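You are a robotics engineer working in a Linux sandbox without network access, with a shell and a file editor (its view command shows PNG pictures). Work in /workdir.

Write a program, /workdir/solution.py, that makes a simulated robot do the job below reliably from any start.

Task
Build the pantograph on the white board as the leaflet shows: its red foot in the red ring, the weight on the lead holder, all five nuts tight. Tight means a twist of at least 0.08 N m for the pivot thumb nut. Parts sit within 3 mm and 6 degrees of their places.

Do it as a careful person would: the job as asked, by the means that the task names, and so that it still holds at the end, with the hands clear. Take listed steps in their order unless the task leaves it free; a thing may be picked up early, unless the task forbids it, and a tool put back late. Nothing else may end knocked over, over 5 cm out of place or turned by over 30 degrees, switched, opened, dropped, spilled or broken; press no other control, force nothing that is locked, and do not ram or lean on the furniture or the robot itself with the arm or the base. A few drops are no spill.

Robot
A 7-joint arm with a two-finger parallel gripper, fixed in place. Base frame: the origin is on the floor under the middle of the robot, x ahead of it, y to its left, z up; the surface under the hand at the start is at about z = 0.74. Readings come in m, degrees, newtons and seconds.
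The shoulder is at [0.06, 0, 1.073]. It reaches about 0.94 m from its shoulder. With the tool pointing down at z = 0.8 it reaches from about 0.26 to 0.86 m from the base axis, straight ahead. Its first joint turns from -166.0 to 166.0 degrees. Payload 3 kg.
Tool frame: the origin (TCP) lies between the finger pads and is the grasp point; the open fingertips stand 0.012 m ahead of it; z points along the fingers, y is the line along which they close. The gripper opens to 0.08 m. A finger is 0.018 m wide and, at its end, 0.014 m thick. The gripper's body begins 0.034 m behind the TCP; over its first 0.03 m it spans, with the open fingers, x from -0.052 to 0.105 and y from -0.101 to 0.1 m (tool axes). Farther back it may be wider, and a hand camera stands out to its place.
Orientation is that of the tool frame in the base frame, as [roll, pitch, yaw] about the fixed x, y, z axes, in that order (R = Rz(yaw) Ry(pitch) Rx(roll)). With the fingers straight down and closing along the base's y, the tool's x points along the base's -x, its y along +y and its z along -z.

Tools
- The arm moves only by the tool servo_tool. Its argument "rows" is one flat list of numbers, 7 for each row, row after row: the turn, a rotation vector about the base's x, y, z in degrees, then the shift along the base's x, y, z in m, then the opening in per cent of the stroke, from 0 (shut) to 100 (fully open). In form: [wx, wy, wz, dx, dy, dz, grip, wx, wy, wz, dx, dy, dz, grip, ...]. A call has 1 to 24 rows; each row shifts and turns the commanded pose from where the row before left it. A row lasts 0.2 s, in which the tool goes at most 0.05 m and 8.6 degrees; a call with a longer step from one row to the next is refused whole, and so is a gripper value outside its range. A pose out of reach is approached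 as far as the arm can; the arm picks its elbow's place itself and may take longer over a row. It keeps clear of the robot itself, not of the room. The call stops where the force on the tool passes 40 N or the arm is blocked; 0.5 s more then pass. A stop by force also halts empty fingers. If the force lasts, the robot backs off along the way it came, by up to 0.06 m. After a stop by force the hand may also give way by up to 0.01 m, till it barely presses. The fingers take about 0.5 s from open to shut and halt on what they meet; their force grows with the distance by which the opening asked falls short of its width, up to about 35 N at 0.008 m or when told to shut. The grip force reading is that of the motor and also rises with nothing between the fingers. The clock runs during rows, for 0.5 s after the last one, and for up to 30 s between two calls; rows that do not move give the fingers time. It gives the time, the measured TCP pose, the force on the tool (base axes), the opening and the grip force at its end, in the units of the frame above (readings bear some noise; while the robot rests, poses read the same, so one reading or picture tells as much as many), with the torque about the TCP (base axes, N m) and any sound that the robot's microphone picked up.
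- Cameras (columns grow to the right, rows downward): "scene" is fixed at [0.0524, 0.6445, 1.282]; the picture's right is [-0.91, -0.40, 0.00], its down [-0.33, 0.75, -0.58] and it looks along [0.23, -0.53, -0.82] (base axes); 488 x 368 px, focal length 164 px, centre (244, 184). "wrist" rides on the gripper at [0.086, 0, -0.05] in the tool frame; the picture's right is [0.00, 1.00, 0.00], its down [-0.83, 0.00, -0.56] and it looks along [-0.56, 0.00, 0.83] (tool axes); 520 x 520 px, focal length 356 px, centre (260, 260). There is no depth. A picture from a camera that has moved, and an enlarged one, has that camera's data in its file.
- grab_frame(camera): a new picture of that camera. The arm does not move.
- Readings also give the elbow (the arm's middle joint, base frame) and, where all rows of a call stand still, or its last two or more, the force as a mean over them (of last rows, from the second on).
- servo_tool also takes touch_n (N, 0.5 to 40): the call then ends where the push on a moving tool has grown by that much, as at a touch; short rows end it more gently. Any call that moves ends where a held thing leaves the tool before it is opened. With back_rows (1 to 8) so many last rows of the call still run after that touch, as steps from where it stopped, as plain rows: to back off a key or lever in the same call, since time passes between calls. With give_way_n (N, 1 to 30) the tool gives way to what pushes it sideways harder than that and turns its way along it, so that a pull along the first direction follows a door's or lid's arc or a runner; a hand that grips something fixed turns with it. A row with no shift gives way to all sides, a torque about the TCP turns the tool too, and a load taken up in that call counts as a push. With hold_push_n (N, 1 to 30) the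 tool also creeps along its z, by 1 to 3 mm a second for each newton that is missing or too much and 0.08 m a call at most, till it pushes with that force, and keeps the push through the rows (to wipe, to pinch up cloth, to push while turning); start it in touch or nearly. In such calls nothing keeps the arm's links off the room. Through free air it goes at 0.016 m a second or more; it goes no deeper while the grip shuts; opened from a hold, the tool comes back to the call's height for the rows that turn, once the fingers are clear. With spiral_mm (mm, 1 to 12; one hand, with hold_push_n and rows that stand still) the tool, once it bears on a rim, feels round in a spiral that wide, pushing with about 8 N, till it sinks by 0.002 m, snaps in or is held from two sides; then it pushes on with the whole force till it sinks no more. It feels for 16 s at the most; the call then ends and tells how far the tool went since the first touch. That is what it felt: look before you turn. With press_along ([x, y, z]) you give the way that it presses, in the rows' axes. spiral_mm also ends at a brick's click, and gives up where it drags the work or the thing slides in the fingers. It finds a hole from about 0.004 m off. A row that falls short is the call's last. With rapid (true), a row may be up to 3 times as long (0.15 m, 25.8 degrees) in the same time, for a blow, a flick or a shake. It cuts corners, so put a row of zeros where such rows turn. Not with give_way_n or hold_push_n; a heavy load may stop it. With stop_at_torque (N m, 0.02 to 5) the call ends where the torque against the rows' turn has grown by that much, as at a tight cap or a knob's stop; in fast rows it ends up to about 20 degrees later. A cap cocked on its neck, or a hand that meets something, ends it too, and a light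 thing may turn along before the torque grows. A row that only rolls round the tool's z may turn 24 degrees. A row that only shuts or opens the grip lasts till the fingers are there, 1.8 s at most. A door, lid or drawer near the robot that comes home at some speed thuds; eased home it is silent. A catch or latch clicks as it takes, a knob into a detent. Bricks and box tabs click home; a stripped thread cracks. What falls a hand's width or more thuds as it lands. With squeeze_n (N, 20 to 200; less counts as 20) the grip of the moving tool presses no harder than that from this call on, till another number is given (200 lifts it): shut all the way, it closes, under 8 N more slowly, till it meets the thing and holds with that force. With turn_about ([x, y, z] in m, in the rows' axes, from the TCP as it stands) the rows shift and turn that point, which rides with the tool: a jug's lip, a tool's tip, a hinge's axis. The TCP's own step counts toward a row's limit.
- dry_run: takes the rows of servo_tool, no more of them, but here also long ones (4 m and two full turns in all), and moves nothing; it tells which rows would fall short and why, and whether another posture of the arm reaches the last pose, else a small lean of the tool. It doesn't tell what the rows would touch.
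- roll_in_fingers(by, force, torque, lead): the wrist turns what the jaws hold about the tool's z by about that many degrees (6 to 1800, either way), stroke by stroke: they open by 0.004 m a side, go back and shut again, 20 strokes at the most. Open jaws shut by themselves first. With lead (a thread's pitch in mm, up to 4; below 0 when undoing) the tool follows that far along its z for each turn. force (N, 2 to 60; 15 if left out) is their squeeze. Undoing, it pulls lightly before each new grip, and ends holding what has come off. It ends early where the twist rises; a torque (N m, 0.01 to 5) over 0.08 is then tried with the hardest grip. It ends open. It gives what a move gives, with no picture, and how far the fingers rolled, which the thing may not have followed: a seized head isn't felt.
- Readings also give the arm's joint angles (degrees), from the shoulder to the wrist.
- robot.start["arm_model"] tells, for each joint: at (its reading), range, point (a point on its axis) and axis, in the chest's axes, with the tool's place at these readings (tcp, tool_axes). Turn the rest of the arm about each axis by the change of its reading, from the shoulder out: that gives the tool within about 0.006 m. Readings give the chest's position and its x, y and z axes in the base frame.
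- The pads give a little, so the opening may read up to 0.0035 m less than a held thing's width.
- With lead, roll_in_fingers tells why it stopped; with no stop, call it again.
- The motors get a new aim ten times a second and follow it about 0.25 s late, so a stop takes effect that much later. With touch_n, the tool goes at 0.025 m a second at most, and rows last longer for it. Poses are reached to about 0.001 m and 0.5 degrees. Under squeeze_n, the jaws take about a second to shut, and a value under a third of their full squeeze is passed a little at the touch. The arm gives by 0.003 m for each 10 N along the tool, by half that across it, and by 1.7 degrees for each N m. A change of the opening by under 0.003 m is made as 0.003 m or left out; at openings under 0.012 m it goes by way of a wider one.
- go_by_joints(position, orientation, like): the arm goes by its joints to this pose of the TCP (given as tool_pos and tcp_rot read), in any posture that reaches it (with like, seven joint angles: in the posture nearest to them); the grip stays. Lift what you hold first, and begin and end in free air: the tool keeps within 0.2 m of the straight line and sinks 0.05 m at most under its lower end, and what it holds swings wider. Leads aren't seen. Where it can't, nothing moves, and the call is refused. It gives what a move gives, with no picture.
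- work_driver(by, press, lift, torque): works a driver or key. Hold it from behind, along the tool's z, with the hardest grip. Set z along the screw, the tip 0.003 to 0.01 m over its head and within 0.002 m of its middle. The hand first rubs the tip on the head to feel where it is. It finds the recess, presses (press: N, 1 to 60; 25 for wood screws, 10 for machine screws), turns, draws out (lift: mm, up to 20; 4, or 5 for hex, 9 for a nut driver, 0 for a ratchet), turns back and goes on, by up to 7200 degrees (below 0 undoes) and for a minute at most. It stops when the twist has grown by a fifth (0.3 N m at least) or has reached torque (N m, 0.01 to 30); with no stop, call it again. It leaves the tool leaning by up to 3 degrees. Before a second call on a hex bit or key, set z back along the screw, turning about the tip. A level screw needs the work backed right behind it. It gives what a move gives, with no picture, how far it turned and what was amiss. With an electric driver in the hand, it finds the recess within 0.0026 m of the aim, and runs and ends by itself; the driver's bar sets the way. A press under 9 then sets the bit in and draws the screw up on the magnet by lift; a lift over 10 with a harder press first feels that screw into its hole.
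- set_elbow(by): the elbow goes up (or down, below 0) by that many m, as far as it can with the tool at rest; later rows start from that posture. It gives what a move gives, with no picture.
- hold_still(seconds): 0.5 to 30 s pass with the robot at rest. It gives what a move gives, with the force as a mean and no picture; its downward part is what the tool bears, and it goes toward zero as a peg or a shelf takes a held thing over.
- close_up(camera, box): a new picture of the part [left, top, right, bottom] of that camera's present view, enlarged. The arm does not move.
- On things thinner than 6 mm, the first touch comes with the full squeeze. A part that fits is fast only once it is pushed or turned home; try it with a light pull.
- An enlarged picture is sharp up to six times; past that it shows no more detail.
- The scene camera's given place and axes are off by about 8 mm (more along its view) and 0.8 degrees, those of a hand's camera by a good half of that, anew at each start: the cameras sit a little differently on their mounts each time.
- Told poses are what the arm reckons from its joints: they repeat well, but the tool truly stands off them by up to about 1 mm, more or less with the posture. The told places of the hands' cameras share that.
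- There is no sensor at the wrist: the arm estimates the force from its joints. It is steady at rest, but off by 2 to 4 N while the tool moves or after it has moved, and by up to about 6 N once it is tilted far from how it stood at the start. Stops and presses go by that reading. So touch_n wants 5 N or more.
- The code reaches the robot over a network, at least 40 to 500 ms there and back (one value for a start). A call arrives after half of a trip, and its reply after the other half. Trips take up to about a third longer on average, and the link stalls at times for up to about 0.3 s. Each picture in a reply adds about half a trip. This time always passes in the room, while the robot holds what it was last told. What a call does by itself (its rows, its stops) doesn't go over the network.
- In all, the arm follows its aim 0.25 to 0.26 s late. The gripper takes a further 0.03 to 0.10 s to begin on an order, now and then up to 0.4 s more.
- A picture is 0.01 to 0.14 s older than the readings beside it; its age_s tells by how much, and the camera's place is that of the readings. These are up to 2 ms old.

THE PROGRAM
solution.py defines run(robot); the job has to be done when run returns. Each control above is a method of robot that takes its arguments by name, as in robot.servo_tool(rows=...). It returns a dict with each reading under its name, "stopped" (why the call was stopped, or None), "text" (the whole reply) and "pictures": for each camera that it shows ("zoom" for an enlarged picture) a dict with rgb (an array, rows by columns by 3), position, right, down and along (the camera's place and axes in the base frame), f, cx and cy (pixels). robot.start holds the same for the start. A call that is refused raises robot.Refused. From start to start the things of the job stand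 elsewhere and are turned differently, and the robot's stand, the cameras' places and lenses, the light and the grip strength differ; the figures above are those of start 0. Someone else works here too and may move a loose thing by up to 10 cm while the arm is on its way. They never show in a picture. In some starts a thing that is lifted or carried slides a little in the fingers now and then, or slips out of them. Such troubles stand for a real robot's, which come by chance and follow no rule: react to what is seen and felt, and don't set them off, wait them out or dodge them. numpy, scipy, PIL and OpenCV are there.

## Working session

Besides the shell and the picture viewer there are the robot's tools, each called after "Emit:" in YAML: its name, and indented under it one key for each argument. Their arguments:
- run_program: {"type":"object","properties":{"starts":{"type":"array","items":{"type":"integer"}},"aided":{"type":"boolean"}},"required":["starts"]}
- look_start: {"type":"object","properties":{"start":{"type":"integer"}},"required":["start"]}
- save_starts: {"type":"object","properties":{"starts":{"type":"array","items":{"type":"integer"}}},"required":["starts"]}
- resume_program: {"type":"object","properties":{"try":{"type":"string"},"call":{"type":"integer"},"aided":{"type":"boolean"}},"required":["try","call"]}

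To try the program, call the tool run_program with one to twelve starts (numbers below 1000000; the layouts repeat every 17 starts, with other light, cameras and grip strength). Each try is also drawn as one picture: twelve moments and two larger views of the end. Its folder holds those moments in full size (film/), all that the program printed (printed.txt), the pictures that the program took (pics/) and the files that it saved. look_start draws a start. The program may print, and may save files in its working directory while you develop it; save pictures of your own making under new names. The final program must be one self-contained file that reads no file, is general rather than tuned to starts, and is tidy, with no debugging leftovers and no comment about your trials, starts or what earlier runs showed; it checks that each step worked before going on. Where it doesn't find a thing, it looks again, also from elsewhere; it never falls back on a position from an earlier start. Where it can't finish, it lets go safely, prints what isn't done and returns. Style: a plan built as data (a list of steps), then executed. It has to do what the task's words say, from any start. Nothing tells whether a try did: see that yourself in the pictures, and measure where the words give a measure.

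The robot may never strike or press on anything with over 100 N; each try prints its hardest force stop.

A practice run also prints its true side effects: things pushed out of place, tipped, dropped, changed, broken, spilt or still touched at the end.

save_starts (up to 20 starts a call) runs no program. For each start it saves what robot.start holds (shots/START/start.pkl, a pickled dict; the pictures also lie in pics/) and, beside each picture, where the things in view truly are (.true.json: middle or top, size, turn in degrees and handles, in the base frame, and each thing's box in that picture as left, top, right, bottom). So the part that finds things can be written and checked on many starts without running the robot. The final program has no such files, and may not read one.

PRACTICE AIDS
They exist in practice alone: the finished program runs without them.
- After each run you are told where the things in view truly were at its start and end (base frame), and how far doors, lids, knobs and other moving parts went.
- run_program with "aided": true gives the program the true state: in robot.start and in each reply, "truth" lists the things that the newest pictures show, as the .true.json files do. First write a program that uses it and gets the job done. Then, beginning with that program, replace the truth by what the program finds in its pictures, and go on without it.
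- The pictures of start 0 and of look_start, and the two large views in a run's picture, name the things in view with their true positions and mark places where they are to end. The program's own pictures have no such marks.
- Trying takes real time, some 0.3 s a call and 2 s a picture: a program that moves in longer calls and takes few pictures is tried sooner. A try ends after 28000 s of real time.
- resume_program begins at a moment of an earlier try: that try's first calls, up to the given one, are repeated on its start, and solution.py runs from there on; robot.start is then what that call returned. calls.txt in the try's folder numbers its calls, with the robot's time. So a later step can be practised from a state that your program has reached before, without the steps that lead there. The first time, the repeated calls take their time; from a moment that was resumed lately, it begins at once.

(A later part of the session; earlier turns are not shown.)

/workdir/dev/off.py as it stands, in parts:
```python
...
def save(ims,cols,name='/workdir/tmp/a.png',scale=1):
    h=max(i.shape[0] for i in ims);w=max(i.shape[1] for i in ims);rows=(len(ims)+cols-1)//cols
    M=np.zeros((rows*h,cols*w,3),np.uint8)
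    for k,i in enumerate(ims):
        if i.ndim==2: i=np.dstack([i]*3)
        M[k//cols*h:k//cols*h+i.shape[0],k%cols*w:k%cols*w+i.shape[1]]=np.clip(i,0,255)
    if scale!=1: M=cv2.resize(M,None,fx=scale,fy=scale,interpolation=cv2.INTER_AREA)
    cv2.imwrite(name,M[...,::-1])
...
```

Emit:
run_program:
  starts: [115,116,117,118,119,120,121,122,123,124,125,126]

```text
start 115: the program ran to its end; ended at 1276 s after 907 calls; force stops 0; side effects: none; picture: runs/041_start115/film.png
truly, at the start (base frame, m): long pale bar middle [0.262, 0.573, 0.765], turned 45.0 degrees; short pale bar middle [0.173, 0.576, 0.765], turned 45.0 degrees; nylon washer middle [0.092, 0.594, 0.759], turned -45.0 degrees; nylon washer middle [0.134, 0.636, 0.759], turned -45.0 degrees; nylon washer middle [0.177, 0.679, 0.759], turned -45.0 degrees; nylon washer middle [0.219, 0.721, 0.759], turned -45.0 degrees; long dark bar middle [0.616, 0.22, 0.769], turned 45.0 degrees; short dark bar middle [0.619, 0.131, 0.764], turned 45.0 degrees; lead holder middle [0.293, 0.697, 0.789], turned -45.0 degrees; ring weight middle [0.759, 0.256, 0.755], turned 0.0 degrees; pivot thumb nut middle [0.614, 0.019, 0.755], turned 83.0 degrees; pivot thumb nut middle [0.738, 0.188, 0.755], turned 50.0 degrees; pivot thumb nut middle [0.698, 0.154, 0.755], turned -75.0 degrees; pivot thumb nut middle [0.687, 0.22, 0.755], turned -180.0 degrees; pivot thumb nut middle [0.788, 0.195, 0.755], turned 51.0 degrees; white drawing board middle [0.438, 0.396, 0.764], turned -45.0 degrees
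truly, at the end (base frame, m): long pale bar middle [0.397, 0.462, 0.775], turned 5.0 degrees; short pale bar middle [0.446, 0.348, 0.775], turned 5.0 degrees; long dark bar middle [0.506, 0.352, 0.777], turned -95.0 degrees; short dark bar middle [0.392, 0.403, 0.781], turned 85.0 degrees; lead holder middle [0.496, 0.234, 0.799], turned -60.0 degrees; ring weight middle [0.496, 0.233, 0.823], turned 45.0 degrees; pivot thumb nut middle [0.506, 0.353, 0.791], turned -12.0 degrees; pivot thumb nut middle [0.277, 0.452, 0.78], turned 13.0 degrees; pivot thumb nut middle [0.516, 0.472, 0.791], turned -145.0 degrees; pivot thumb nut middle [0.387, 0.342, 0.791], turned 57.0 degrees; pivot thumb nut middle [0.397, 0.462, 0.791], turned -29.0 degrees; white drawing board middle [0.44, 0.396, 0.764], turned -45.0 degrees; pantograph kit board middle [0.439, 0.396, 0.76], turned -45.0 degrees; pantograph leaflet middle [0.68, 0.632, 0.873], turned -53.0 degrees
short dark bar on the left and red studs: the short dark bar did not go onto the stud with its washer
The pantograph is built.

start 116: the program ran to its end; ended at 1534 s after 891 calls; force stops 0; side effects: none; picture: runs/041_start116/film.png
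truly, at the start (base frame, m): long pale bar middle [0.368, 0.467, 0.765], turned 45.0 degrees; short pale bar middle [0.325, 0.528, 0.765], turned 60.0 degrees; long dark bar middle [0.722, 0.114, 0.769], turned 45.0 degrees; short dark bar middle [0.725, 0.025, 0.764], turned 45.0 degrees; ring weight middle [0.868, 0.125, 0.755], turned 130.0 degrees; pivot thumb nut middle [0.699, -0.059, 0.755], turned 50.0 degrees; pivot thumb nut middle [0.849, 0.05, 0.755], turned 9.0 degrees; pivot thumb nut middle [0.788, 0.118, 0.755], turned -64.0 degrees; pivot thumb nut middle [0.795, 0.037, 0.755], turned 180.0 degrees; pivot thumb nut middle [0.757, -0.02, 0.755], turned 142.0 degrees; white drawing board middle [0.544, 0.29, 0.764], turned -45.0 degrees; pantograph kit board middle [0.544, 0.29, 0.76], turned -45.0 degrees
truly, at the end (base frame, m): long pale bar middle [0.502, 0.355, 0.775], turned 4.0 degrees; short pale bar middle [0.551, 0.241, 0.775], turned 5.0 degrees; long dark bar middle [0.611, 0.245, 0.777], turned -95.0 degrees; short dark bar middle [0.496, 0.296, 0.781], turned 85.0 degrees; lead holder middle [0.602, 0.126, 0.799], turned -60.0 degrees; ring weight middle [0.602, 0.126, 0.823], turned 145.0 degrees; pivot thumb nut middle [0.611, 0.246, 0.791], turned -59.0 degrees; pivot thumb nut middle [0.502, 0.355, 0.791], turned -133.0 degrees; pivot thumb nut middle [0.621, 0.365, 0.791], turned 171.0 degrees; pivot thumb nut middle [0.382, 0.346, 0.78], turned 120.0 degrees; pivot thumb nut middle [0.491, 0.237, 0.791], turned 63.0 degrees; white drawing board middle [0.544, 0.289, 0.764], turned -45.0 degrees; pantograph kit board middle [0.544, 0.29, 0.76], turned -45.0 degrees; pantograph leaflet middle [0.725, 0.58, 0.873], turned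 -39.0 degrees
long dark bar on the top and right studs: the long dark bar is not seated
The pantograph is built.

start 117: the program ran to its end; ended at 1322 s after 923 calls; force stops 0; side effects: none; picture: runs/041_start117/film.png
truly, at the start (base frame, m): long pale bar middle [0.351, 0.519, 0.765], turned 46.0 degrees; short pale bar middle [0.084, 0.52, 0.756], turned 51.0 degrees; nylon washer middle [0.127, 0.488, 0.759], turned -45.0 degrees; nylon washer middle [0.17, 0.53, 0.759], turned -45.0 degrees; nylon washer middle [0.212, 0.573, 0.759], turned -45.0 degrees; nylon washer middle [0.255, 0.615, 0.759], turned -45.0 degrees; long dark bar middle [0.651, 0.114, 0.769], turned 45.0 degrees; short dark bar middle [0.654, 0.025, 0.764], turned 45.0 degrees; ring weight middle [0.728, 0.101, 0.755], turned -93.0 degrees; pivot thumb nut middle [0.583, -0.068, 0.748], turned -49.0 degrees; pivot thumb nut middle [0.703, -0.014, 0.755], turned -83.0 degrees; pivot thumb nut middle [0.749, 0.05, 0.755], turned -150.0 degrees; pivot thumb nut middle [0.815, 0.164, 0.755], turned 147.0 degrees; pivot thumb nut middle [0.831, 0.103, 0.755], turned -45.0 degrees; white drawing board middle [0.474, 0.29, 0.764], turned -45.0 degrees; pantograph kit board middle [0.474, 0.29, 0.76], turned -45.0 degrees
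truly, at the end (base frame, m): long pale bar middle [0.432, 0.356, 0.775], turned 5.0 degrees; short pale bar middle [0.481, 0.241, 0.775], turned 5.0 degrees; long dark bar middle [0.541, 0.245, 0.777], turned -95.0 degrees; short dark bar middle [0.427, 0.296, 0.781], turned 85.0 degrees; lead holder middle [0.532, 0.127, 0.799], turned -79.0 degrees; ring weight middle [0.532, 0.127, 0.823], turned -123.0 degrees; pivot thumb nut middle [0.541, 0.246, 0.791], turned 128.0 degrees; pivot thumb nut middle [0.422, 0.236, 0.791], turned 167.0 degrees; pivot thumb nut middle [0.312, 0.346, 0.78], turned 97.0 degrees; pivot thumb nut middle [0.432, 0.356, 0.791], turned 65.0 degrees; pivot thumb nut middle [0.551, 0.366, 0.791], turned -140.0 degrees; white drawing board middle [0.475, 0.29, 0.764], turned -45.0 degrees; pantograph kit board middle [0.474, 0.29, 0.76], turned -45.0 degrees; pantograph leaflet middle [0.707, 0.477, 0.873], turned -46.0 degrees
washer on the top stud: the washer has slid in the fingers
washer on the right stud: the washer has slid in the fingers
nut tight on the right stud: the hand has no room to fit the nut
nut tight on the right stud: the nut is not in the fingers
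The pantograph is built.

start 118: the program ran to its end; ended at 1799 s after 1043 calls; force stops 0; side effects: none; picture: runs/041_start118/film.png
truly, at the start (base frame, m): long pale bar middle [0.297, 0.467, 0.765], turned 45.0 degrees; short pale bar middle [0.066, 0.477, 0.76], turned -30.0 degrees; nylon washer middle [0.127, 0.488, 0.759], turned -45.0 degrees; nylon washer middle [0.17, 0.53, 0.759], turned -45.0 degrees; nylon washer middle [0.212, 0.573, 0.759], turned -45.0 degrees; nylon washer middle [0.254, 0.615, 0.759], turned -45.0 degrees; long dark bar middle [0.651, 0.114, 0.769], turned 45.0 degrees; short dark bar middle [0.654, 0.025, 0.764], turned 45.0 degrees; lead holder middle [0.329, 0.591, 0.789], turned -45.0 degrees; ring weight middle [0.819, 0.168, 0.755], turned -61.0 degrees; pivot thumb nut middle [0.532, -0.016, 0.751], turned 130.0 degrees; pivot thumb nut middle [0.704, -0.025, 0.755], turned -45.0 degrees; pivot thumb nut middle [0.728, 0.042, 0.755], turned -17.0 degrees; pivot thumb nut middle [0.733, 0.111, 0.755], turned -63.0 degrees; pivot thumb nut middle [0.861, 0.115, 0.755], turned 124.0 degrees; white drawing board middle [0.474, 0.29, 0.764], turned -45.0 degrees
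truly, at the end (base frame, m): long pale bar middle [0.432, 0.356, 0.775], turned 5.0 degrees; short pale bar middle [0.482, 0.242, 0.775], turned 5.0 degrees; long dark bar middle [0.541, 0.246, 0.777], turned -95.0 degrees; short dark bar middle [0.427, 0.296, 0.781], turned 85.0 degrees; lead holder middle [0.53, 0.128, 0.799], turned -60.0 degrees; ring weight middle [0.53, 0.129, 0.823], turned -32.0 degrees; pivot thumb nut middle [0.422, 0.236, 0.791], turned 138.0 degrees; pivot thumb nut middle [0.541, 0.247, 0.791], turned -164.0 degrees; pivot thumb nut middle [0.313, 0.347, 0.78], turned -91.0 degrees; pivot thumb nut middle [0.552, 0.366, 0.791], turned 153.0 degrees; pivot thumb nut middle [0.432, 0.356, 0.791], turned -8.0 degrees; white drawing board middle [0.475, 0.29, 0.764], turned -45.0 degrees; pantograph kit board middle [0.475, 0.29, 0.76], turned -45.0 degrees; pantograph leaflet middle [0.687, 0.505, 0.873], turned -43.0 degrees
long pale bar on the post: the long pale bar is not in the fingers
nut tight on the top stud: the nut is not in the fingers
nut tight on the red stud: the nut is not in the fingers
The pantograph is built.

start 119: the program ran to its end; ended at 1472 s after 936 calls; force stops 0; side effects: none; picture: runs/041_start119/film.png
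truly, at the start (base frame, m): long pale bar middle [0.262, 0.573, 0.765], turned 45.0 degrees; short pale bar middle [0.124, 0.561, 0.765], turned -143.0 degrees; long dark bar middle [0.616, 0.22, 0.769], turned 45.0 degrees; short dark bar middle [0.619, 0.131, 0.764], turned 45.0 degrees; ring weight middle [0.729, 0.211, 0.755], turned 82.0 degrees; pivot thumb nut middle [0.655, 0.107, 0.755], turned 155.0 degrees; pivot thumb nut middle [0.608, 0.001, 0.755], turned -132.0 degrees; pivot thumb nut middle [0.705, 0.153, 0.755], turned 151.0 degrees; pivot thumb nut middle [0.772, 0.187, 0.755], turned -150.0 degrees; pivot thumb nut middle [0.722, 0.269, 0.755], turned 49.0 degrees; white drawing board middle [0.438, 0.396, 0.764], turned -45.0 degrees; pantograph kit board middle [0.438, 0.396, 0.76], turned -45.0 degrees; pantograph leaflet middle [0.628, 0.609, 0.873], turned -45.0 degrees
truly, at the end (base frame, m): long pale bar middle [0.397, 0.462, 0.775], turned 4.0 degrees; short pale bar middle [0.446, 0.347, 0.775], turned 5.0 degrees; long dark bar middle [0.506, 0.351, 0.777], turned -95.0 degrees; short dark bar middle [0.392, 0.402, 0.781], turned 85.0 degrees; lead holder middle [0.495, 0.232, 0.799], turned -46.0 degrees; ring weight middle [0.495, 0.232, 0.823], turned 83.0 degrees; pivot thumb nut middle [0.386, 0.343, 0.791], turned 62.0 degrees; pivot thumb nut middle [0.506, 0.352, 0.791], turned 61.0 degrees; pivot thumb nut middle [0.277, 0.452, 0.78], turned 92.0 degrees; pivot thumb nut middle [0.516, 0.471, 0.791], turned 123.0 degrees; pivot thumb nut middle [0.397, 0.462, 0.791], turned -33.0 degrees; white drawing board middle [0.439, 0.396, 0.764], turned -45.0 degrees; pantograph kit board middle [0.439, 0.396, 0.76], turned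 -45.0 degrees; pantograph leaflet middle [0.628, 0.609, 0.873], turned -45.0 degrees
nut tight on the top stud: the nut is not in the fingers
The pantograph is built.

start 120: the program ran to its end; ended at 1610 s after 974 calls; force stops 0; side effects: none; picture: runs/041_start120/film.png
truly, at the start (base frame, m): long pale bar middle [0.726, 0.156, 0.765], turned 0.0 degrees; short pale bar middle [0.58, 0.235, 0.765], turned 0.0 degrees; long dark bar middle [0.641, -0.33, 0.769], turned 0.0 degrees; short dark bar middle [0.58, -0.395, 0.764], turned 0.0 degrees; ring weight middle [0.778, -0.453, 0.755], turned -176.0 degrees; pivot thumb nut middle [0.557, -0.446, 0.755], turned -117.0 degrees; pivot thumb nut middle [0.479, -0.456, 0.755], turned 158.0 degrees; pivot thumb nut middle [0.608, -0.463, 0.755], turned 26.0 degrees; pivot thumb nut middle [0.763, -0.397, 0.755], turned 66.0 degrees; pivot thumb nut middle [0.683, -0.395, 0.755], turned 20.0 degrees
truly, at the end (base frame, m): long pale bar middle [0.656, -0.003, 0.775], turned -40.0 degrees; short pale bar middle [0.61, -0.119, 0.775], turned -40.0 degrees; long dark bar middle [0.655, -0.159, 0.777], turned -140.0 degrees; short dark bar middle [0.61, -0.041, 0.781], turned 40.0 degrees; lead holder middle [0.565, -0.235, 0.799], turned -105.0 degrees; ring weight middle [0.565, -0.235, 0.823], turned -145.0 degrees; pivot thumb nut middle [0.656, -0.158, 0.791], turned 180.0 degrees; pivot thumb nut middle [0.748, -0.08, 0.791], turned 125.0 degrees; pivot thumb nut middle [0.565, 0.074, 0.78], turned -85.0 degrees; pivot thumb nut middle [0.656, -0.003, 0.791], turned -46.0 degrees; pivot thumb nut middle [0.564, -0.08, 0.791], turned -104.0 degrees; white drawing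 board middle [0.64, -0.081, 0.764], turned -90.0 degrees; pantograph kit board middle [0.64, -0.081, 0.76], turned -90.0 degrees; pantograph leaflet middle [0.948, -0.093, 0.873], turned -90.0 degrees
The pantograph is built.

start 121: the program ran to its end; ended at 1383 s after 883 calls; force stops 0; side effects: none; picture: runs/041_start121/film.png
truly, at the start (base frame, m): long pale bar middle [0.262, 0.573, 0.765], turned 45.0 degrees; short pale bar middle [0.216, 0.585, 0.765], turned 43.0 degrees; nylon washer middle [0.092, 0.594, 0.759], turned -45.0 degrees; nylon washer middle [0.134, 0.636, 0.759], turned -45.0 degrees; nylon washer middle [0.177, 0.679, 0.759], turned -45.0 degrees; nylon washer middle [0.219, 0.721, 0.759], turned -45.0 degrees; long dark bar middle [0.616, 0.22, 0.769], turned 45.0 degrees; short dark bar middle [0.619, 0.131, 0.764], turned 45.0 degrees; lead holder middle [0.293, 0.697, 0.789], turned -45.0 degrees; ring weight middle [0.696, 0.146, 0.755], turned -160.0 degrees; pivot thumb nut middle [0.651, 0.096, 0.755], turned -81.0 degrees; pivot thumb nut middle [0.53, 0.035, 0.746], turned -38.0 degrees; pivot thumb nut middle [0.583, 0.029, 0.755], turned 43.0 degrees; pivot thumb nut middle [0.783, 0.185, 0.755], turned 137.0 degrees; pivot thumb nut middle [0.804, 0.241, 0.755], turned 106.0 degrees
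truly, at the end (base frame, m): long pale bar middle [0.396, 0.461, 0.775], turned 5.0 degrees; short pale bar middle [0.446, 0.347, 0.775], turned 5.0 degrees; long dark bar middle [0.505, 0.35, 0.777], turned -95.0 degrees; short dark bar middle [0.391, 0.402, 0.781], turned 85.0 degrees; lead holder middle [0.495, 0.231, 0.799], turned -62.0 degrees; ring weight middle [0.495, 0.231, 0.823], turned -144.0 degrees; pivot thumb nut middle [0.505, 0.352, 0.791], turned -175.0 degrees; pivot thumb nut middle [0.396, 0.461, 0.791], turned -118.0 degrees; pivot thumb nut middle [0.515, 0.471, 0.791], turned -111.0 degrees; pivot thumb nut middle [0.386, 0.342, 0.791], turned 43.0 degrees; pivot thumb nut middle [0.276, 0.452, 0.78], turned 47.0 degrees; white drawing board middle [0.439, 0.395, 0.764], turned -45.0 degrees; pantograph kit board middle [0.439, 0.396, 0.76], turned -45.0 degrees; pantograph leaflet middle [0.573, 0.695, 0.873], turned -51.0 degrees
The pantograph is built.

start 122: the program ran to its end; ended at 1463 s after 916 calls; force stops 0; side effects: none; picture: runs/041_start122/film.png
truly, at the start (base frame, m): long pale bar middle [0.291, 0.501, 0.765], turned -138.0 degrees; short pale bar middle [0.172, 0.513, 0.765], turned 39.0 degrees; nylon washer middle [0.127, 0.559, 0.759], turned -45.0 degrees; nylon washer middle [0.17, 0.601, 0.759], turned -45.0 degrees; nylon washer middle [0.212, 0.643, 0.759], turned -45.0 degrees; nylon washer middle [0.255, 0.686, 0.759], turned -45.0 degrees; long dark bar middle [0.626, 0.166, 0.769], turned -141.0 degrees; short dark bar middle [0.654, 0.095, 0.764], turned 45.0 degrees; lead holder middle [0.329, 0.661, 0.789], turned -45.0 degrees; ring weight middle [0.767, 0.209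, 0.755], turned -45.0 degrees; pivot thumb nut middle [0.744, 0.117, 0.755], turned 19.0 degrees; pivot thumb nut middle [0.74, 0.281, 0.755], turned 174.0 degrees; pivot thumb nut middle [0.802, 0.239, 0.755], turned -158.0 degrees; pivot thumb nut middle [0.618, -0.026, 0.751], turned 19.0 degrees; pivot thumb nut middle [0.728, 0.17, 0.755], turned -30.0 degrees
truly, at the end (base frame, m): long pale bar middle [0.432, 0.427, 0.775], turned 4.0 degrees; short pale bar middle [0.481, 0.312, 0.775], turned 5.0 degrees; long dark bar middle [0.541, 0.316, 0.777], turned -95.0 degrees; short dark bar middle [0.427, 0.367, 0.781], turned 85.0 degrees; lead holder middle [0.53, 0.199, 0.799], turned -60.0 degrees; ring weight middle [0.53, 0.199, 0.823], turned -14.0 degrees; pivot thumb nut middle [0.541, 0.317, 0.791], turned -91.0 degrees; pivot thumb nut middle [0.552, 0.437, 0.791], turned 78.0 degrees; pivot thumb nut middle [0.432, 0.427, 0.791], turned 108.0 degrees; pivot thumb nut middle [0.422, 0.307, 0.791], turned -101.0 degrees; pivot thumb nut middle [0.312, 0.417, 0.78], turned -147.0 degrees; white drawing board middle [0.475, 0.361, 0.764], turned -45.0 degrees; pantograph kit board middle [0.474, 0.361, 0.76], turned -45.0 degrees; pantograph leaflet middle [0.669, 0.615, 0.873], turned -48.0 degrees
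long dark bar on the top and right studs: the long dark bar is no longer where it was
short dark bar on the left and red studs: the short dark bar did not go onto the stud with its washer
The pantograph is built.

start 123: the program ran to its end; ended at 1455 s after 933 calls; force stops 0; side effects: none; picture: runs/041_start123/film.png
truly, at the start (base frame, m): long pale bar middle [0.191, 0.502, 0.765], turned 45.0 degrees; short pale bar middle [0.081, 0.476, 0.765], turned -154.0 degrees; nylon washer middle [0.021, 0.523, 0.759], turned -45.0 degrees; nylon washer middle [0.064, 0.566, 0.759], turned -45.0 degrees; nylon washer middle [0.106, 0.608, 0.759], turned -45.0 degrees; nylon washer middle [0.148, 0.651, 0.759], turned -45.0 degrees; long dark bar middle [0.545, 0.149, 0.769], turned 45.0 degrees; short dark bar middle [0.548, 0.06, 0.764], turned 45.0 degrees; lead holder middle [0.223, 0.626, 0.789], turned -45.0 degrees; ring weight middle [0.606, 0.043, 0.755], turned 103.0 degrees; pivot thumb nut middle [0.555, -0.032, 0.755], turned -45.0 degrees; pivot thumb nut middle [0.726, 0.172, 0.755], turned 14.0 degrees; pivot thumb nut middle [0.658, 0.101, 0.755], turned -56.0 degrees; pivot thumb nut middle [0.485, -0.042, 0.748], turned 147.0 degrees; pivot thumb nut middle [0.635, 0.137, 0.755], turned 139.0 degrees; white drawing board middle [0.368, 0.325, 0.764], turned -45.0 degrees
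truly, at the end (base frame, m): long pale bar middle [0.327, 0.391, 0.775], turned 4.0 degrees; short pale bar middle [0.376, 0.277, 0.775], turned 5.0 degrees; long dark bar middle [0.436, 0.28, 0.777], turned -95.0 degrees; short dark bar middle [0.322, 0.332, 0.781], turned 85.0 degrees; lead holder middle [0.426, 0.162, 0.799], turned -45.0 degrees; ring weight middle [0.426, 0.163, 0.823], turned 88.0 degrees; pivot thumb nut middle [0.436, 0.282, 0.791], turned -153.0 degrees; pivot thumb nut middle [0.327, 0.391, 0.791], turned -57.0 degrees; pivot thumb nut middle [0.207, 0.381, 0.78], turned -167.0 degrees; pivot thumb nut middle [0.317, 0.272, 0.791], turned 77.0 degrees; pivot thumb nut middle [0.446, 0.4, 0.791], turned 14.0 degrees; white drawing board middle [0.37, 0.325, 0.764], turned -45.0 degrees; pantograph kit board middle [0.369, 0.325, 0.76], turned -45.0 degrees; pantograph leaflet middle [0.596, 0.55, 0.873], turned -42.0 degrees
The pantograph is built.

start 124: the program ran to its end; ended at 1689 s after 963 calls; force stops 0; side effects: none; picture: runs/041_start124/film.png
truly, at the start (base frame, m): long pale bar middle [0.226, 0.608, 0.765], turned 45.0 degrees; short pale bar middle [0.138, 0.612, 0.765], turned 45.0 degrees; nylon washer middle [0.056, 0.629, 0.759], turned -45.0 degrees; nylon washer middle [0.099, 0.672, 0.759], turned -45.0 degrees; nylon washer middle [0.141, 0.714, 0.759], turned -45.0 degrees; nylon washer middle [0.184, 0.757, 0.759], turned -45.0 degrees; long dark bar middle [0.58, 0.255, 0.769], turned 45.0 degrees; short dark bar middle [0.583, 0.166, 0.764], turned 45.0 degrees; lead holder middle [0.258, 0.732, 0.789], turned -45.0 degrees; ring weight middle [0.769, 0.255, 0.755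], turned -159.0 degrees; pivot thumb nut middle [0.532, 0.05, 0.746], turned -136.0 degrees; pivot thumb nut middle [0.633, 0.139, 0.755], turned -178.0 degrees; pivot thumb nut middle [0.696, 0.171, 0.755], turned -71.0 degrees; pivot thumb nut middle [0.713, 0.218, 0.755], turned -127.0 degrees; pivot thumb nut middle [0.731, 0.321, 0.755], turned 95.0 degrees; white drawing board middle [0.403, 0.431, 0.764], turned -45.0 degrees
truly, at the end (base frame, m): long pale bar middle [0.36, 0.497, 0.775], turned 5.0 degrees; short pale bar middle [0.41, 0.382, 0.775], turned 5.0 degrees; long dark bar middle [0.469, 0.387, 0.777], turned -95.0 degrees; short dark bar middle [0.356, 0.437, 0.781], turned 85.0 degrees; lead holder middle [0.459, 0.269, 0.799], turned -46.0 degrees; ring weight middle [0.46, 0.27, 0.823], turned -129.0 degrees; pivot thumb nut middle [0.48, 0.507, 0.791], turned 144.0 degrees; pivot thumb nut middle [0.47, 0.388, 0.791], turned 44.0 degrees; pivot thumb nut middle [0.241, 0.487, 0.78], turned -22.0 degrees; pivot thumb nut middle [0.36, 0.497, 0.791], turned 123.0 degrees; pivot thumb nut middle [0.35, 0.377, 0.791], turned 0.0 degrees; white drawing board middle [0.403, 0.431, 0.764], turned -45.0 degrees; pantograph kit board middle [0.403, 0.431, 0.76], turned -45.0 degrees; pantograph leaflet middle [0.552, 0.724, 0.873], turned -47.0 degrees
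nut tight on the post: the nut is not in the fingers
The pantograph is built.

start 125: the program ran to its end; ended at 1987 s after 1412 calls; force stops 0; side effects: none; picture: runs/041_start125/film.png
truly, at the start (base frame, m): long pale bar middle [0.332, 0.502, 0.765], turned 45.0 degrees; short pale bar middle [0.221, 0.666, 0.76], turned 67.0 degrees; long dark bar middle [0.704, 0.163, 0.769], turned -128.0 degrees; short dark bar middle [0.689, 0.06, 0.764], turned 45.0 degrees; ring weight middle [0.837, 0.208, 0.755], turned 80.0 degrees; pivot thumb nut middle [0.775, 0.117, 0.755], turned 81.0 degrees; pivot thumb nut middle [0.688, -0.023, 0.755], turned -107.0 degrees; pivot thumb nut middle [0.756, 0.064, 0.755], turned -33.0 degrees; pivot thumb nut middle [0.886, 0.168, 0.755], turned 59.0 degrees; pivot thumb nut middle [0.571, -0.008, 0.746], turned -28.0 degrees; white drawing board middle [0.509, 0.325, 0.764], turned -45.0 degrees; pantograph kit board middle [0.509, 0.325, 0.76], turned -45.0 degrees
truly, at the end (base frame, m): long pale bar middle [0.468, 0.392, 0.775], turned 5.0 degrees; short pale bar middle [0.518, 0.276, 0.775], turned 5.0 degrees; long dark bar middle [0.578, 0.28, 0.777], turned -95.0 degrees; short dark bar middle [0.464, 0.331, 0.781], turned 85.0 degrees; lead holder middle [0.567, 0.162, 0.799], turned -60.0 degrees; ring weight middle [0.566, 0.161, 0.823], turned 81.0 degrees; pivot thumb nut middle [0.468, 0.392, 0.791], turned -14.0 degrees; pivot thumb nut middle [0.458, 0.271, 0.791], turned 144.0 degrees; pivot thumb nut middle [0.349, 0.381, 0.78], turned -83.0 degrees; pivot thumb nut middle [0.578, 0.281, 0.791], turned 92.0 degrees; pivot thumb nut middle [0.588, 0.401, 0.791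], turned -74.0 degrees; white drawing board middle [0.511, 0.325, 0.764], turned -45.0 degrees; pantograph kit board middle [0.511, 0.325, 0.76], turned -45.0 degrees; pantograph leaflet middle [0.748, 0.529, 0.873], turned -43.0 degrees
short dark bar on the left and red studs: the studs do not stand as far apart as the holes
nut tight on the left stud: the nut is not in the fingers
nut tight on the top stud: the nut is not in the fingers
nut tight on the right stud: the hand did not get there: out of reach
nut tight on the right stud: the hand has no room to fit the nut
nut tight on the right stud: the nut is not in the fingers
nut tight on the right stud: the nut is not in the fingers
The pantograph is built.

start 126: the program ran to its end; ended at 1861 s after 1027 calls; force stops 0; side effects: none; picture: runs/041_start126/film.png
truly, at the start (base frame, m): long pale bar middle [0.329, 0.656, 0.765], turned 43.0 degrees; short pale bar middle [0.208, 0.612, 0.765], turned 45.0 degrees; nylon washer middle [0.127, 0.629, 0.759], turned -45.0 degrees; nylon washer middle [0.17, 0.672, 0.759], turned -45.0 degrees; nylon washer middle [0.212, 0.714, 0.759], turned -45.0 degrees; nylon washer middle [0.254, 0.757, 0.759], turned -45.0 degrees; long dark bar middle [0.651, 0.255, 0.769], turned 45.0 degrees; short dark bar middle [0.654, 0.166, 0.764], turned 45.0 degrees; lead holder middle [0.329, 0.732, 0.789], turned -45.0 degrees; ring weight middle [0.803, 0.265, 0.755], turned -128.0 degrees; pivot thumb nut middle [0.668, 0.121, 0.755], turned -137.0 degrees; pivot thumb nut middle [0.587, 0.075, 0.75], turned -167.0 degrees; pivot thumb nut middle [0.757, 0.209, 0.755], turned 79.0 degrees
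truly, at the end (base frame, m): long pale bar middle [0.431, 0.498, 0.775], turned 5.0 degrees; short pale bar middle [0.481, 0.383, 0.775], turned 5.0 degrees; long dark bar middle [0.54, 0.388, 0.777], turned -95.0 degrees; short dark bar middle [0.427, 0.438, 0.781], turned 85.0 degrees; lead holder middle [0.53, 0.27, 0.799], turned -45.0 degrees; ring weight middle [0.531, 0.27, 0.823], turned -84.0 degrees; pivot thumb nut middle [0.431, 0.498, 0.791], turned 168.0 degrees; pivot thumb nut middle [0.541, 0.389, 0.791], turned 61.0 degrees; pivot thumb nut middle [0.551, 0.508, 0.791], turned -171.0 degrees; pivot thumb nut middle [0.311, 0.488, 0.78], turned -12.0 degrees; pivot thumb nut middle [0.421, 0.378, 0.791], turned -45.0 degrees; white drawing board middle [0.474, 0.432, 0.764], turned -45.0 degrees; pantograph kit board middle [0.473, 0.432, 0.76], turned -45.0 degrees; pantograph leaflet middle [0.697, 0.694, 0.873], turned -51.0 degrees
washer on the top stud: the washer is not in the fingers
long dark bar on the top and right studs: the long dark bar is not in the fingers
The pantograph is built.
```

```bash
cd /workdir; cat > tmp/judge41.py <<'E'
import numpy as np
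D = {
115:((440,396),(496,234),(496,233),[(506,353),(277,452),(516,472),(387,342),(397,462)]),
116:((544,289),(602,126),(602,126),[(611,246),(502,355),(621,365),(382,346),(491,237)]),
117:((475,290),(532,127),(532,127),[(541,246),(422,236),(312,346),(432,356),(551,366)]),
118:((475,290),(530,128),(530,129),[(422,236),(541,247),(313,347),(552,366),(432,356)]),
119:((439,396),(495,232),(495,232),[(386,343),(506,352),(277,452),(516,471),(397,462)]),
120:((640,-81),(565,-235),(565,-235),[(656,-158),(748,-80),(565,74),(656,-3),(564,-80)]),
121:((439,395),(495,231),(495,231),[(505,352),(396,461),(515,471),(386,342),(276,452)]),
122:((475,361),(530,199),(530,199),[(541,317),(552,437),(432,427),(422,307),(312,417)]),
123:((370,325),(426,162),(426,163),[(436,282),(327,391),(207,381),(317,272),(446,400)]),
124:((403,431),(459,269),(460,270),[(480,507),(470,388),(241,487),(360,497),(350,377)]),
125:((511,325),(567,162),(566,161),[(468,392),(458,271),(349,381),(578,281),(588,401)]),
126:((474,432),(530,270),(531,270),[(431,498),(541,389),(551,508),(311,488),(421,378)])}
K = np.array([(-155,-75),(-77.5,16.6),(0,108.2),(77.5,16.6),(0,-75),(155,-75)])
for s,(b,h,w,n) in D.items():
    a=np.radians(-90 if s%17==1 else -45); R=np.array([[np.cos(a),-np.sin(a)],[np.sin(a),np.cos(a)]])
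    G=K@R.T+b
    print(s, 'holder %.1f weight %.1f'%(np.linalg.norm(G[5]-h),np.linalg.norm(G[5]-w)), 'worst nut %.1f'%max(min(np.linalg.norm(g-np.array(p)) for p in n) for g in G[:5]))
E
python3 tmp/judge41.py; md5sum solution.py tmp/final_041.py; grep -c . runs/041_start125/calls.txt; grep -n 'go_by_joints\|roll_in' runs/041_start*/calls.txt | cut -c1-90
```

```text
115 holder 0.9 weight 0.7 worst nut 1.0
116 holder 1.5 weight 1.5 worst nut 1.2
117 holder 0.6 weight 0.6 worst nut 1.1
118 holder 1.7 weight 2.3 worst nut 1.0
119 holder 1.5 weight 1.5 worst nut 1.6
120 holder 1.0 weight 1.0 worst nut 1.4
121 holder 1.5 weight 1.5 worst nut 0.7
122 holder 1.7 weight 1.7 worst nut 1.1
123 holder 0.7 weight 0.9 worst nut 1.6
124 holder 0.9 weight 1.7 worst nut 1.0
125 holder 0.7 weight 2.1 worst nut 1.0
126 holder 0.9 weight 0.8 worst nut 1.0
ac40d6235d51b12f2dfd19d12e3d1876  solution.py
ac40d6235d51b12f2dfd19d12e3d1876  tmp/final_041.py
1412
runs/041_start117/calls.txt:847:847 1242.2 s go_by_joints
runs/041_start118/calls.txt:968:968 1702.9 s go_by_joints
runs/041_start122/calls.txt:839:839 1367.1 s go_by_joints
runs/041_start123/calls.txt:70:70 99.6 s go_by_joints
runs/041_start125/calls.txt:686:686 970.9 s go_by_joints
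runs/041_start125/calls.txt:942:942 1347.9 s go_by_joints
runs/041_start126/calls.txt:475:475 860.8 s go_by_joints
```

View /workdir/runs/041_start125/film.png

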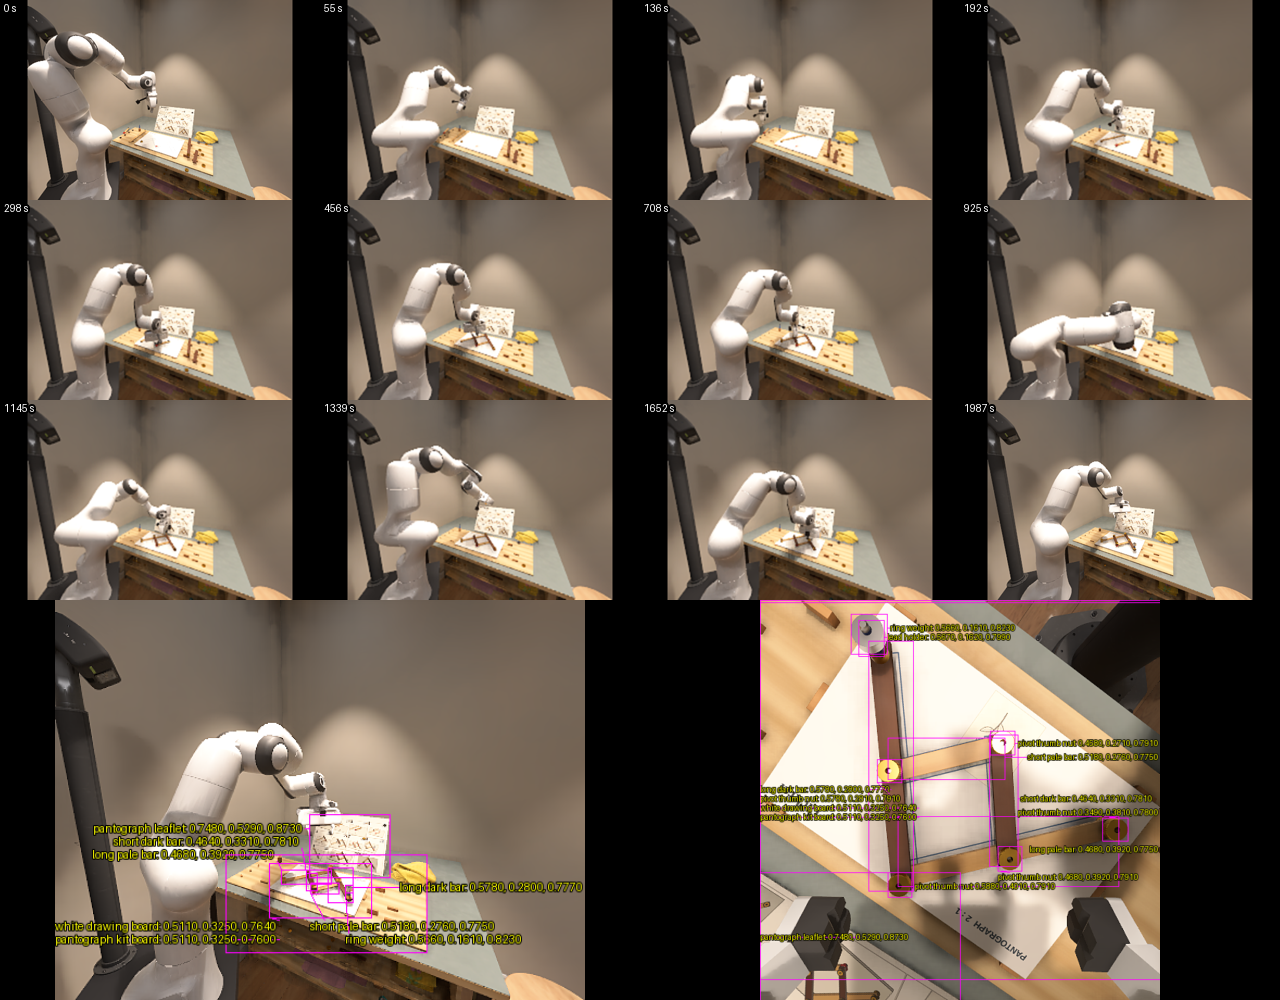

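Emit:
run_program:
  starts: [127,128,129,130,131]

```text
start 127: the program ran to its end; ended at 1450 s after 884 calls; force stops 0; side effects: none; picture: runs/042_start127/film.png
truly, at the start (base frame, m): long pale bar middle [0.282, 0.52, 0.765], turned -130.0 degrees; short pale bar middle [0.244, 0.576, 0.765], turned 45.0 degrees; long dark bar middle [0.687, 0.22, 0.769], turned 45.0 degrees; short dark bar middle [0.689, 0.131, 0.764], turned 45.0 degrees; ring weight middle [0.774, 0.238, 0.755], turned -27.0 degrees; pivot thumb nut middle [0.678, 0.022, 0.755], turned -41.0 degrees; pivot thumb nut middle [0.739, 0.081, 0.755], turned -45.0 degrees; pivot thumb nut middle [0.577, 0.085, 0.751], turned -42.0 degrees; pivot thumb nut middle [0.829, 0.214, 0.755], turned -133.0 degrees; pivot thumb nut middle [0.799, 0.127, 0.755], turned -174.0 degrees; white drawing board middle [0.509, 0.396, 0.764], turned -45.0 degrees; pantograph kit board middle [0.509, 0.396, 0.76], turned -45.0 degrees
truly, at the end (base frame, m): long pale bar middle [0.467, 0.462, 0.775], turned 5.0 degrees; short pale bar middle [0.516, 0.347, 0.775], turned 5.0 degrees; long dark bar middle [0.576, 0.351, 0.777], turned -95.0 degrees; short dark bar middle [0.462, 0.402, 0.781], turned 85.0 degrees; lead holder middle [0.565, 0.233, 0.799], turned -45.0 degrees; ring weight middle [0.565, 0.234, 0.823], turned -58.0 degrees; pivot thumb nut middle [0.457, 0.342, 0.791], turned -134.0 degrees; pivot thumb nut middle [0.347, 0.452, 0.78], turned -126.0 degrees; pivot thumb nut middle [0.576, 0.352, 0.791], turned -62.0 degrees; pivot thumb nut middle [0.467, 0.462, 0.791], turned 167.0 degrees; pivot thumb nut middle [0.586, 0.472, 0.791], turned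 91.0 degrees; white drawing board middle [0.51, 0.396, 0.764], turned -45.0 degrees; pantograph kit board middle [0.509, 0.396, 0.76], turned -45.0 degrees; pantograph leaflet middle [0.679, 0.683, 0.873], turned -41.0 degrees
The pantograph is built.

start 128: the program ran to its end; ended at 1660 s after 916 calls; force stops 0; side effects: none; picture: runs/042_start128/film.png
truly, at the start (base frame, m): long pale bar middle [0.227, 0.46, 0.765], turned -130.0 degrees; short pale bar middle [0.173, 0.506, 0.765], turned 45.0 degrees; nylon washer middle [0.092, 0.523, 0.759], turned -45.0 degrees; nylon washer middle [0.134, 0.566, 0.759], turned -45.0 degrees; nylon washer middle [0.177, 0.608, 0.759], turned -45.0 degrees; nylon washer middle [0.219, 0.651, 0.759], turned -45.0 degrees; long dark bar middle [0.616, 0.149, 0.769], turned 45.0 degrees; short dark bar middle [0.619, 0.06, 0.764], turned 45.0 degrees; lead holder middle [0.293, 0.626, 0.789], turned -45.0 degrees; ring weight middle [0.699, 0.129, 0.755], turned -174.0 degrees; pivot thumb nut middle [0.819, 0.151, 0.755], turned 78.0 degrees; pivot thumb nut middle [0.629, 0.006, 0.755], turned 23.0 degrees; pivot thumb nut middle [0.689, 0.054, 0.755], turned -28.0 degrees; pivot thumb nut middle [0.782, 0.206, 0.755], turned -33.0 degrees; pivot thumb nut middle [0.741, 0.081, 0.755], turned -24.0 degrees; white drawing board middle [0.438, 0.325, 0.764], turned -45.0 degrees
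truly, at the end (base frame, m): long pale bar middle [0.395, 0.392, 0.775], turned 5.0 degrees; short pale bar middle [0.445, 0.277, 0.775], turned 5.0 degrees; long dark bar middle [0.504, 0.281, 0.777], turned -95.0 degrees; short dark bar middle [0.391, 0.331, 0.781], turned 85.0 degrees; lead holder middle [0.494, 0.162, 0.799], turned -47.0 degrees; ring weight middle [0.494, 0.161, 0.823], turned 157.0 degrees; pivot thumb nut middle [0.395, 0.392, 0.791], turned -15.0 degrees; pivot thumb nut middle [0.385, 0.272, 0.791], turned -25.0 degrees; pivot thumb nut middle [0.275, 0.381, 0.78], turned -59.0 degrees; pivot thumb nut middle [0.505, 0.282, 0.791], turned -126.0 degrees; pivot thumb nut middle [0.515, 0.401, 0.791], turned -149.0 degrees; white drawing board middle [0.438, 0.325, 0.764], turned -45.0 degrees; pantograph kit board middle [0.438, 0.325, 0.76], turned -45.0 degrees; pantograph leaflet middle [0.681, 0.57, 0.873], turned -37.0 degrees
The pantograph is built.

start 129: the program ran to its end; ended at 1746 s after 1137 calls; force stops 0; side effects: none; picture: runs/042_start129/film.png
truly, at the start (base frame, m): long pale bar middle [0.368, 0.467, 0.765], turned 45.0 degrees; short pale bar middle [0.248, 0.436, 0.765], turned -118.0 degrees; long dark bar middle [0.722, 0.114, 0.769], turned 45.0 degrees; short dark bar middle [0.725, 0.025, 0.764], turned 45.0 degrees; ring weight middle [0.837, 0.161, 0.755], turned 131.0 degrees; pivot thumb nut middle [0.731, -0.049, 0.755], turned -110.0 degrees; pivot thumb nut middle [0.685, -0.099, 0.751], turned -50.0 degrees; pivot thumb nut middle [0.768, -0.018, 0.755], turned 136.0 degrees
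truly, at the end (base frame, m): long pale bar middle [0.503, 0.356, 0.775], turned 4.0 degrees; short pale bar middle [0.552, 0.241, 0.775], turned 5.0 degrees; long dark bar middle [0.612, 0.245, 0.777], turned -95.0 degrees; short dark bar middle [0.497, 0.296, 0.781], turned 85.0 degrees; lead holder middle [0.602, 0.127, 0.799], turned -45.0 degrees; ring weight middle [0.602, 0.128, 0.823], turned 147.0 degrees; pivot thumb nut middle [0.492, 0.236, 0.791], turned 107.0 degrees; pivot thumb nut middle [0.611, 0.246, 0.791], turned -100.0 degrees; pivot thumb nut middle [0.383, 0.346, 0.78], turned 55.0 degrees; pivot thumb nut middle [0.503, 0.356, 0.791], turned -120.0 degrees; pivot thumb nut middle [0.622, 0.365, 0.791], turned -73.0 degrees; white drawing board middle [0.545, 0.289, 0.764], turned -45.0 degrees; pantograph kit board middle [0.545, 0.29, 0.76], turned -45.0 degrees; pantograph leaflet middle [0.74, 0.553, 0.873], turned -51.0 degrees
short dark bar on the left and red studs: the short dark bar did not go onto the stud with its washer
nut tight on the left stud: the nut is not in the fingers
The pantograph is built.

start 130: the program ran to its end; ended at 1428 s after 953 calls; force stops 0; side effects: none; picture: runs/042_start130/film.png
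truly, at the start (base frame, m): long pale bar middle [0.302, 0.472, 0.765], turned 59.0 degrees; short pale bar middle [0.244, 0.506, 0.765], turned 45.0 degrees; nylon washer middle [0.163, 0.523, 0.759], turned -45.0 degrees; nylon washer middle [0.205, 0.566, 0.759], turned -45.0 degrees; nylon washer middle [0.247, 0.608, 0.759], turned -45.0 degrees; nylon washer middle [0.29, 0.651, 0.759], turned -45.0 degrees; long dark bar middle [0.687, 0.149, 0.769], turned 45.0 degrees; short dark bar middle [0.689, 0.06, 0.764], turned 45.0 degrees; lead holder middle [0.364, 0.626, 0.789], turned -45.0 degrees; ring weight middle [0.774, 0.139, 0.755], turned 43.0 degrees; pivot thumb nut middle [0.629, -0.025, 0.755], turned -126.0 degrees; pivot thumb nut middle [0.573, 0.031, 0.755], turned 170.0 degrees; pivot thumb nut middle [0.832, 0.086, 0.755], turned 138.0 degrees; pivot thumb nut middle [0.794, 0.19, 0.755], turned 97.0 degrees; pivot thumb nut middle [0.895, 0.151, 0.755], turned 123.0 degrees; white drawing board middle [0.509, 0.325, 0.764], turned -45.0 degrees
truly, at the end (base frame, m): long pale bar middle [0.466, 0.392, 0.775], turned 5.0 degrees; short pale bar middle [0.516, 0.278, 0.775], turned 5.0 degrees; long dark bar middle [0.576, 0.281, 0.777], turned -95.0 degrees; short dark bar middle [0.462, 0.332, 0.781], turned 85.0 degrees; lead holder middle [0.567, 0.163, 0.799], turned -45.0 degrees; ring weight middle [0.567, 0.164, 0.823], turned 29.0 degrees; pivot thumb nut middle [0.456, 0.273, 0.791], turned -162.0 degrees; pivot thumb nut middle [0.576, 0.283, 0.791], turned 16.0 degrees; pivot thumb nut middle [0.586, 0.401, 0.791], turned 43.0 degrees; pivot thumb nut middle [0.466, 0.392, 0.791], turned 16.0 degrees; pivot thumb nut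 middle [0.347, 0.382, 0.78], turned -32.0 degrees; white drawing board middle [0.509, 0.325, 0.764], turned -45.0 degrees; pantograph kit board middle [0.509, 0.325, 0.76], turned -45.0 degrees; pantograph leaflet middle [0.766, 0.55, 0.873], turned -39.0 degrees
The pantograph is built.

start 131: the program ran to its end; ended at 1441 s after 1044 calls; force stops 0; side effects: none; picture: runs/042_start131/film.png
truly, at the start (base frame, m): long pale bar middle [0.226, 0.608, 0.765], turned 45.0 degrees; short pale bar middle [0.094, 0.563, 0.76], turned 24.0 degrees; nylon washer middle [0.056, 0.629, 0.759], turned -45.0 degrees; nylon washer middle [0.099, 0.672, 0.759], turned -45.0 degrees; nylon washer middle [0.141, 0.714, 0.759], turned -45.0 degrees; nylon washer middle [0.184, 0.757, 0.759], turned -45.0 degrees; long dark bar middle [0.58, 0.255, 0.769], turned 45.0 degrees; short dark bar middle [0.583, 0.166, 0.764], turned 45.0 degrees; lead holder middle [0.258, 0.732, 0.789], turned -45.0 degrees; ring weight middle [0.747, 0.316, 0.755], turned 126.0 degrees; pivot thumb nut middle [0.763, 0.231, 0.755], turned 59.0 degrees; pivot thumb nut middle [0.476, 0.11, 0.751], turned -46.0 degrees; pivot thumb nut middle [0.637, 0.257, 0.755], turned 146.0 degrees; pivot thumb nut middle [0.536, 0.048, 0.751], turned 141.0 degrees; pivot thumb nut middle [0.699, 0.219, 0.755], turned 125.0 degrees
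truly, at the end (base frame, m): long pale bar middle [0.359, 0.498, 0.775], turned 5.0 degrees; short pale bar middle [0.409, 0.382, 0.775], turned 5.0 degrees; long dark bar middle [0.469, 0.387, 0.777], turned -95.0 degrees; short dark bar middle [0.355, 0.437, 0.781], turned 85.0 degrees; lead holder middle [0.459, 0.268, 0.799], turned -45.0 degrees; ring weight middle [0.46, 0.268, 0.823], turned 156.0 degrees; pivot thumb nut middle [0.359, 0.498, 0.791], turned -13.0 degrees; pivot thumb nut middle [0.469, 0.387, 0.791], turned 108.0 degrees; pivot thumb nut middle [0.478, 0.508, 0.791], turned 35.0 degrees; pivot thumb nut middle [0.349, 0.377, 0.791], turned -132.0 degrees; pivot thumb nut middle [0.239, 0.487, 0.78], turned 46.0 degrees; white drawing board middle [0.402, 0.431, 0.764], turned -45.0 degrees; pantograph kit board middle [0.402, 0.431, 0.76], turned -45.0 degrees; pantograph leaflet middle [0.591, 0.658, 0.873], turned -43.0 degrees
The pantograph is built.
```

```bash
cd /workdir; python3 - <<'E'
import numpy as np
D = {
127:((510,396),(565,233),(565,234),[(457,342),(347,452),(576,352),(467,462),(586,472)]),
128:((438,325),(494,162),(494,161),[(395,392),(385,272),(275,381),(505,282),(515,401)]),
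129:((545,289),(602,127),(602,128),[(492,236),(611,246),(383,346),(503,356),(622,365)]),
130:((509,325),(567,163),(567,164),[(456,273),(576,283),(586,401),(466,392),(347,382)]),
131:((402,431),(459,268),(460,268),[(359,498),(469,387),(478,508),(349,377),(239,487)])}
K = np.array([(-155,-75),(-77.5,16.6),(0,108.2),(77.5,16.6),(0,-75),(155,-75)])
for s,(b,h,w,n) in D.items():
    a=np.radians(-45); R=np.array([[np.cos(a),-np.sin(a)],[np.sin(a),np.cos(a)]])
    G=K@R.T+b
    print(s, 'holder %.1f weight %.1f'%(np.linalg.norm(G[5]-h),np.linalg.norm(G[5]-w)), 'worst nut %.1f'%max(min(np.linalg.norm(g-np.array(p)) for p in n) for g in G[:5]))
from PIL import Image
import glob
fs = sorted(glob.glob('runs/04[12]_start*/film.png'))
sheet = Image.new('RGB', (6*260, 3*260))
for i,f in enumerate(fs):
    sheet.paste(Image.open(f).crop((760,600,1160,1000)).resize((260,260), Image.LANCZOS), (260*(i%6), 260*(i//6)))
sheet.save('tmp/ends_final.png'); print(len(fs))
E
md5sum solution.py; grep -c 'not in the fingers' runs/04[12]_start*/printed.txt | grep -v ':0'; grep -n -i -E '#.*(start [0-9]|trial|run [0-9]|earlier|tried)|TODO|debug' solution.py
```

```text
127 holder 1.6 weight 1.7 worst nut 1.1
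128 holder 0.7 weight 1.5 worst nut 0.7
129 holder 0.8 weight 1.7 worst nut 1.2
130 holder 1.6 weight 2.2 worst nut 1.2
131 holder 0.6 weight 1.5 worst nut 1.0
17
ac40d6235d51b12f2dfd19d12e3d1876  solution.py
runs/041_start117/printed.txt:1
runs/041_start118/printed.txt:3
runs/041_start119/printed.txt:1
runs/041_start124/printed.txt:1
runs/041_start125/printed.txt:4
runs/041_start126/printed.txt:2
runs/042_start129/printed.txt:1
```

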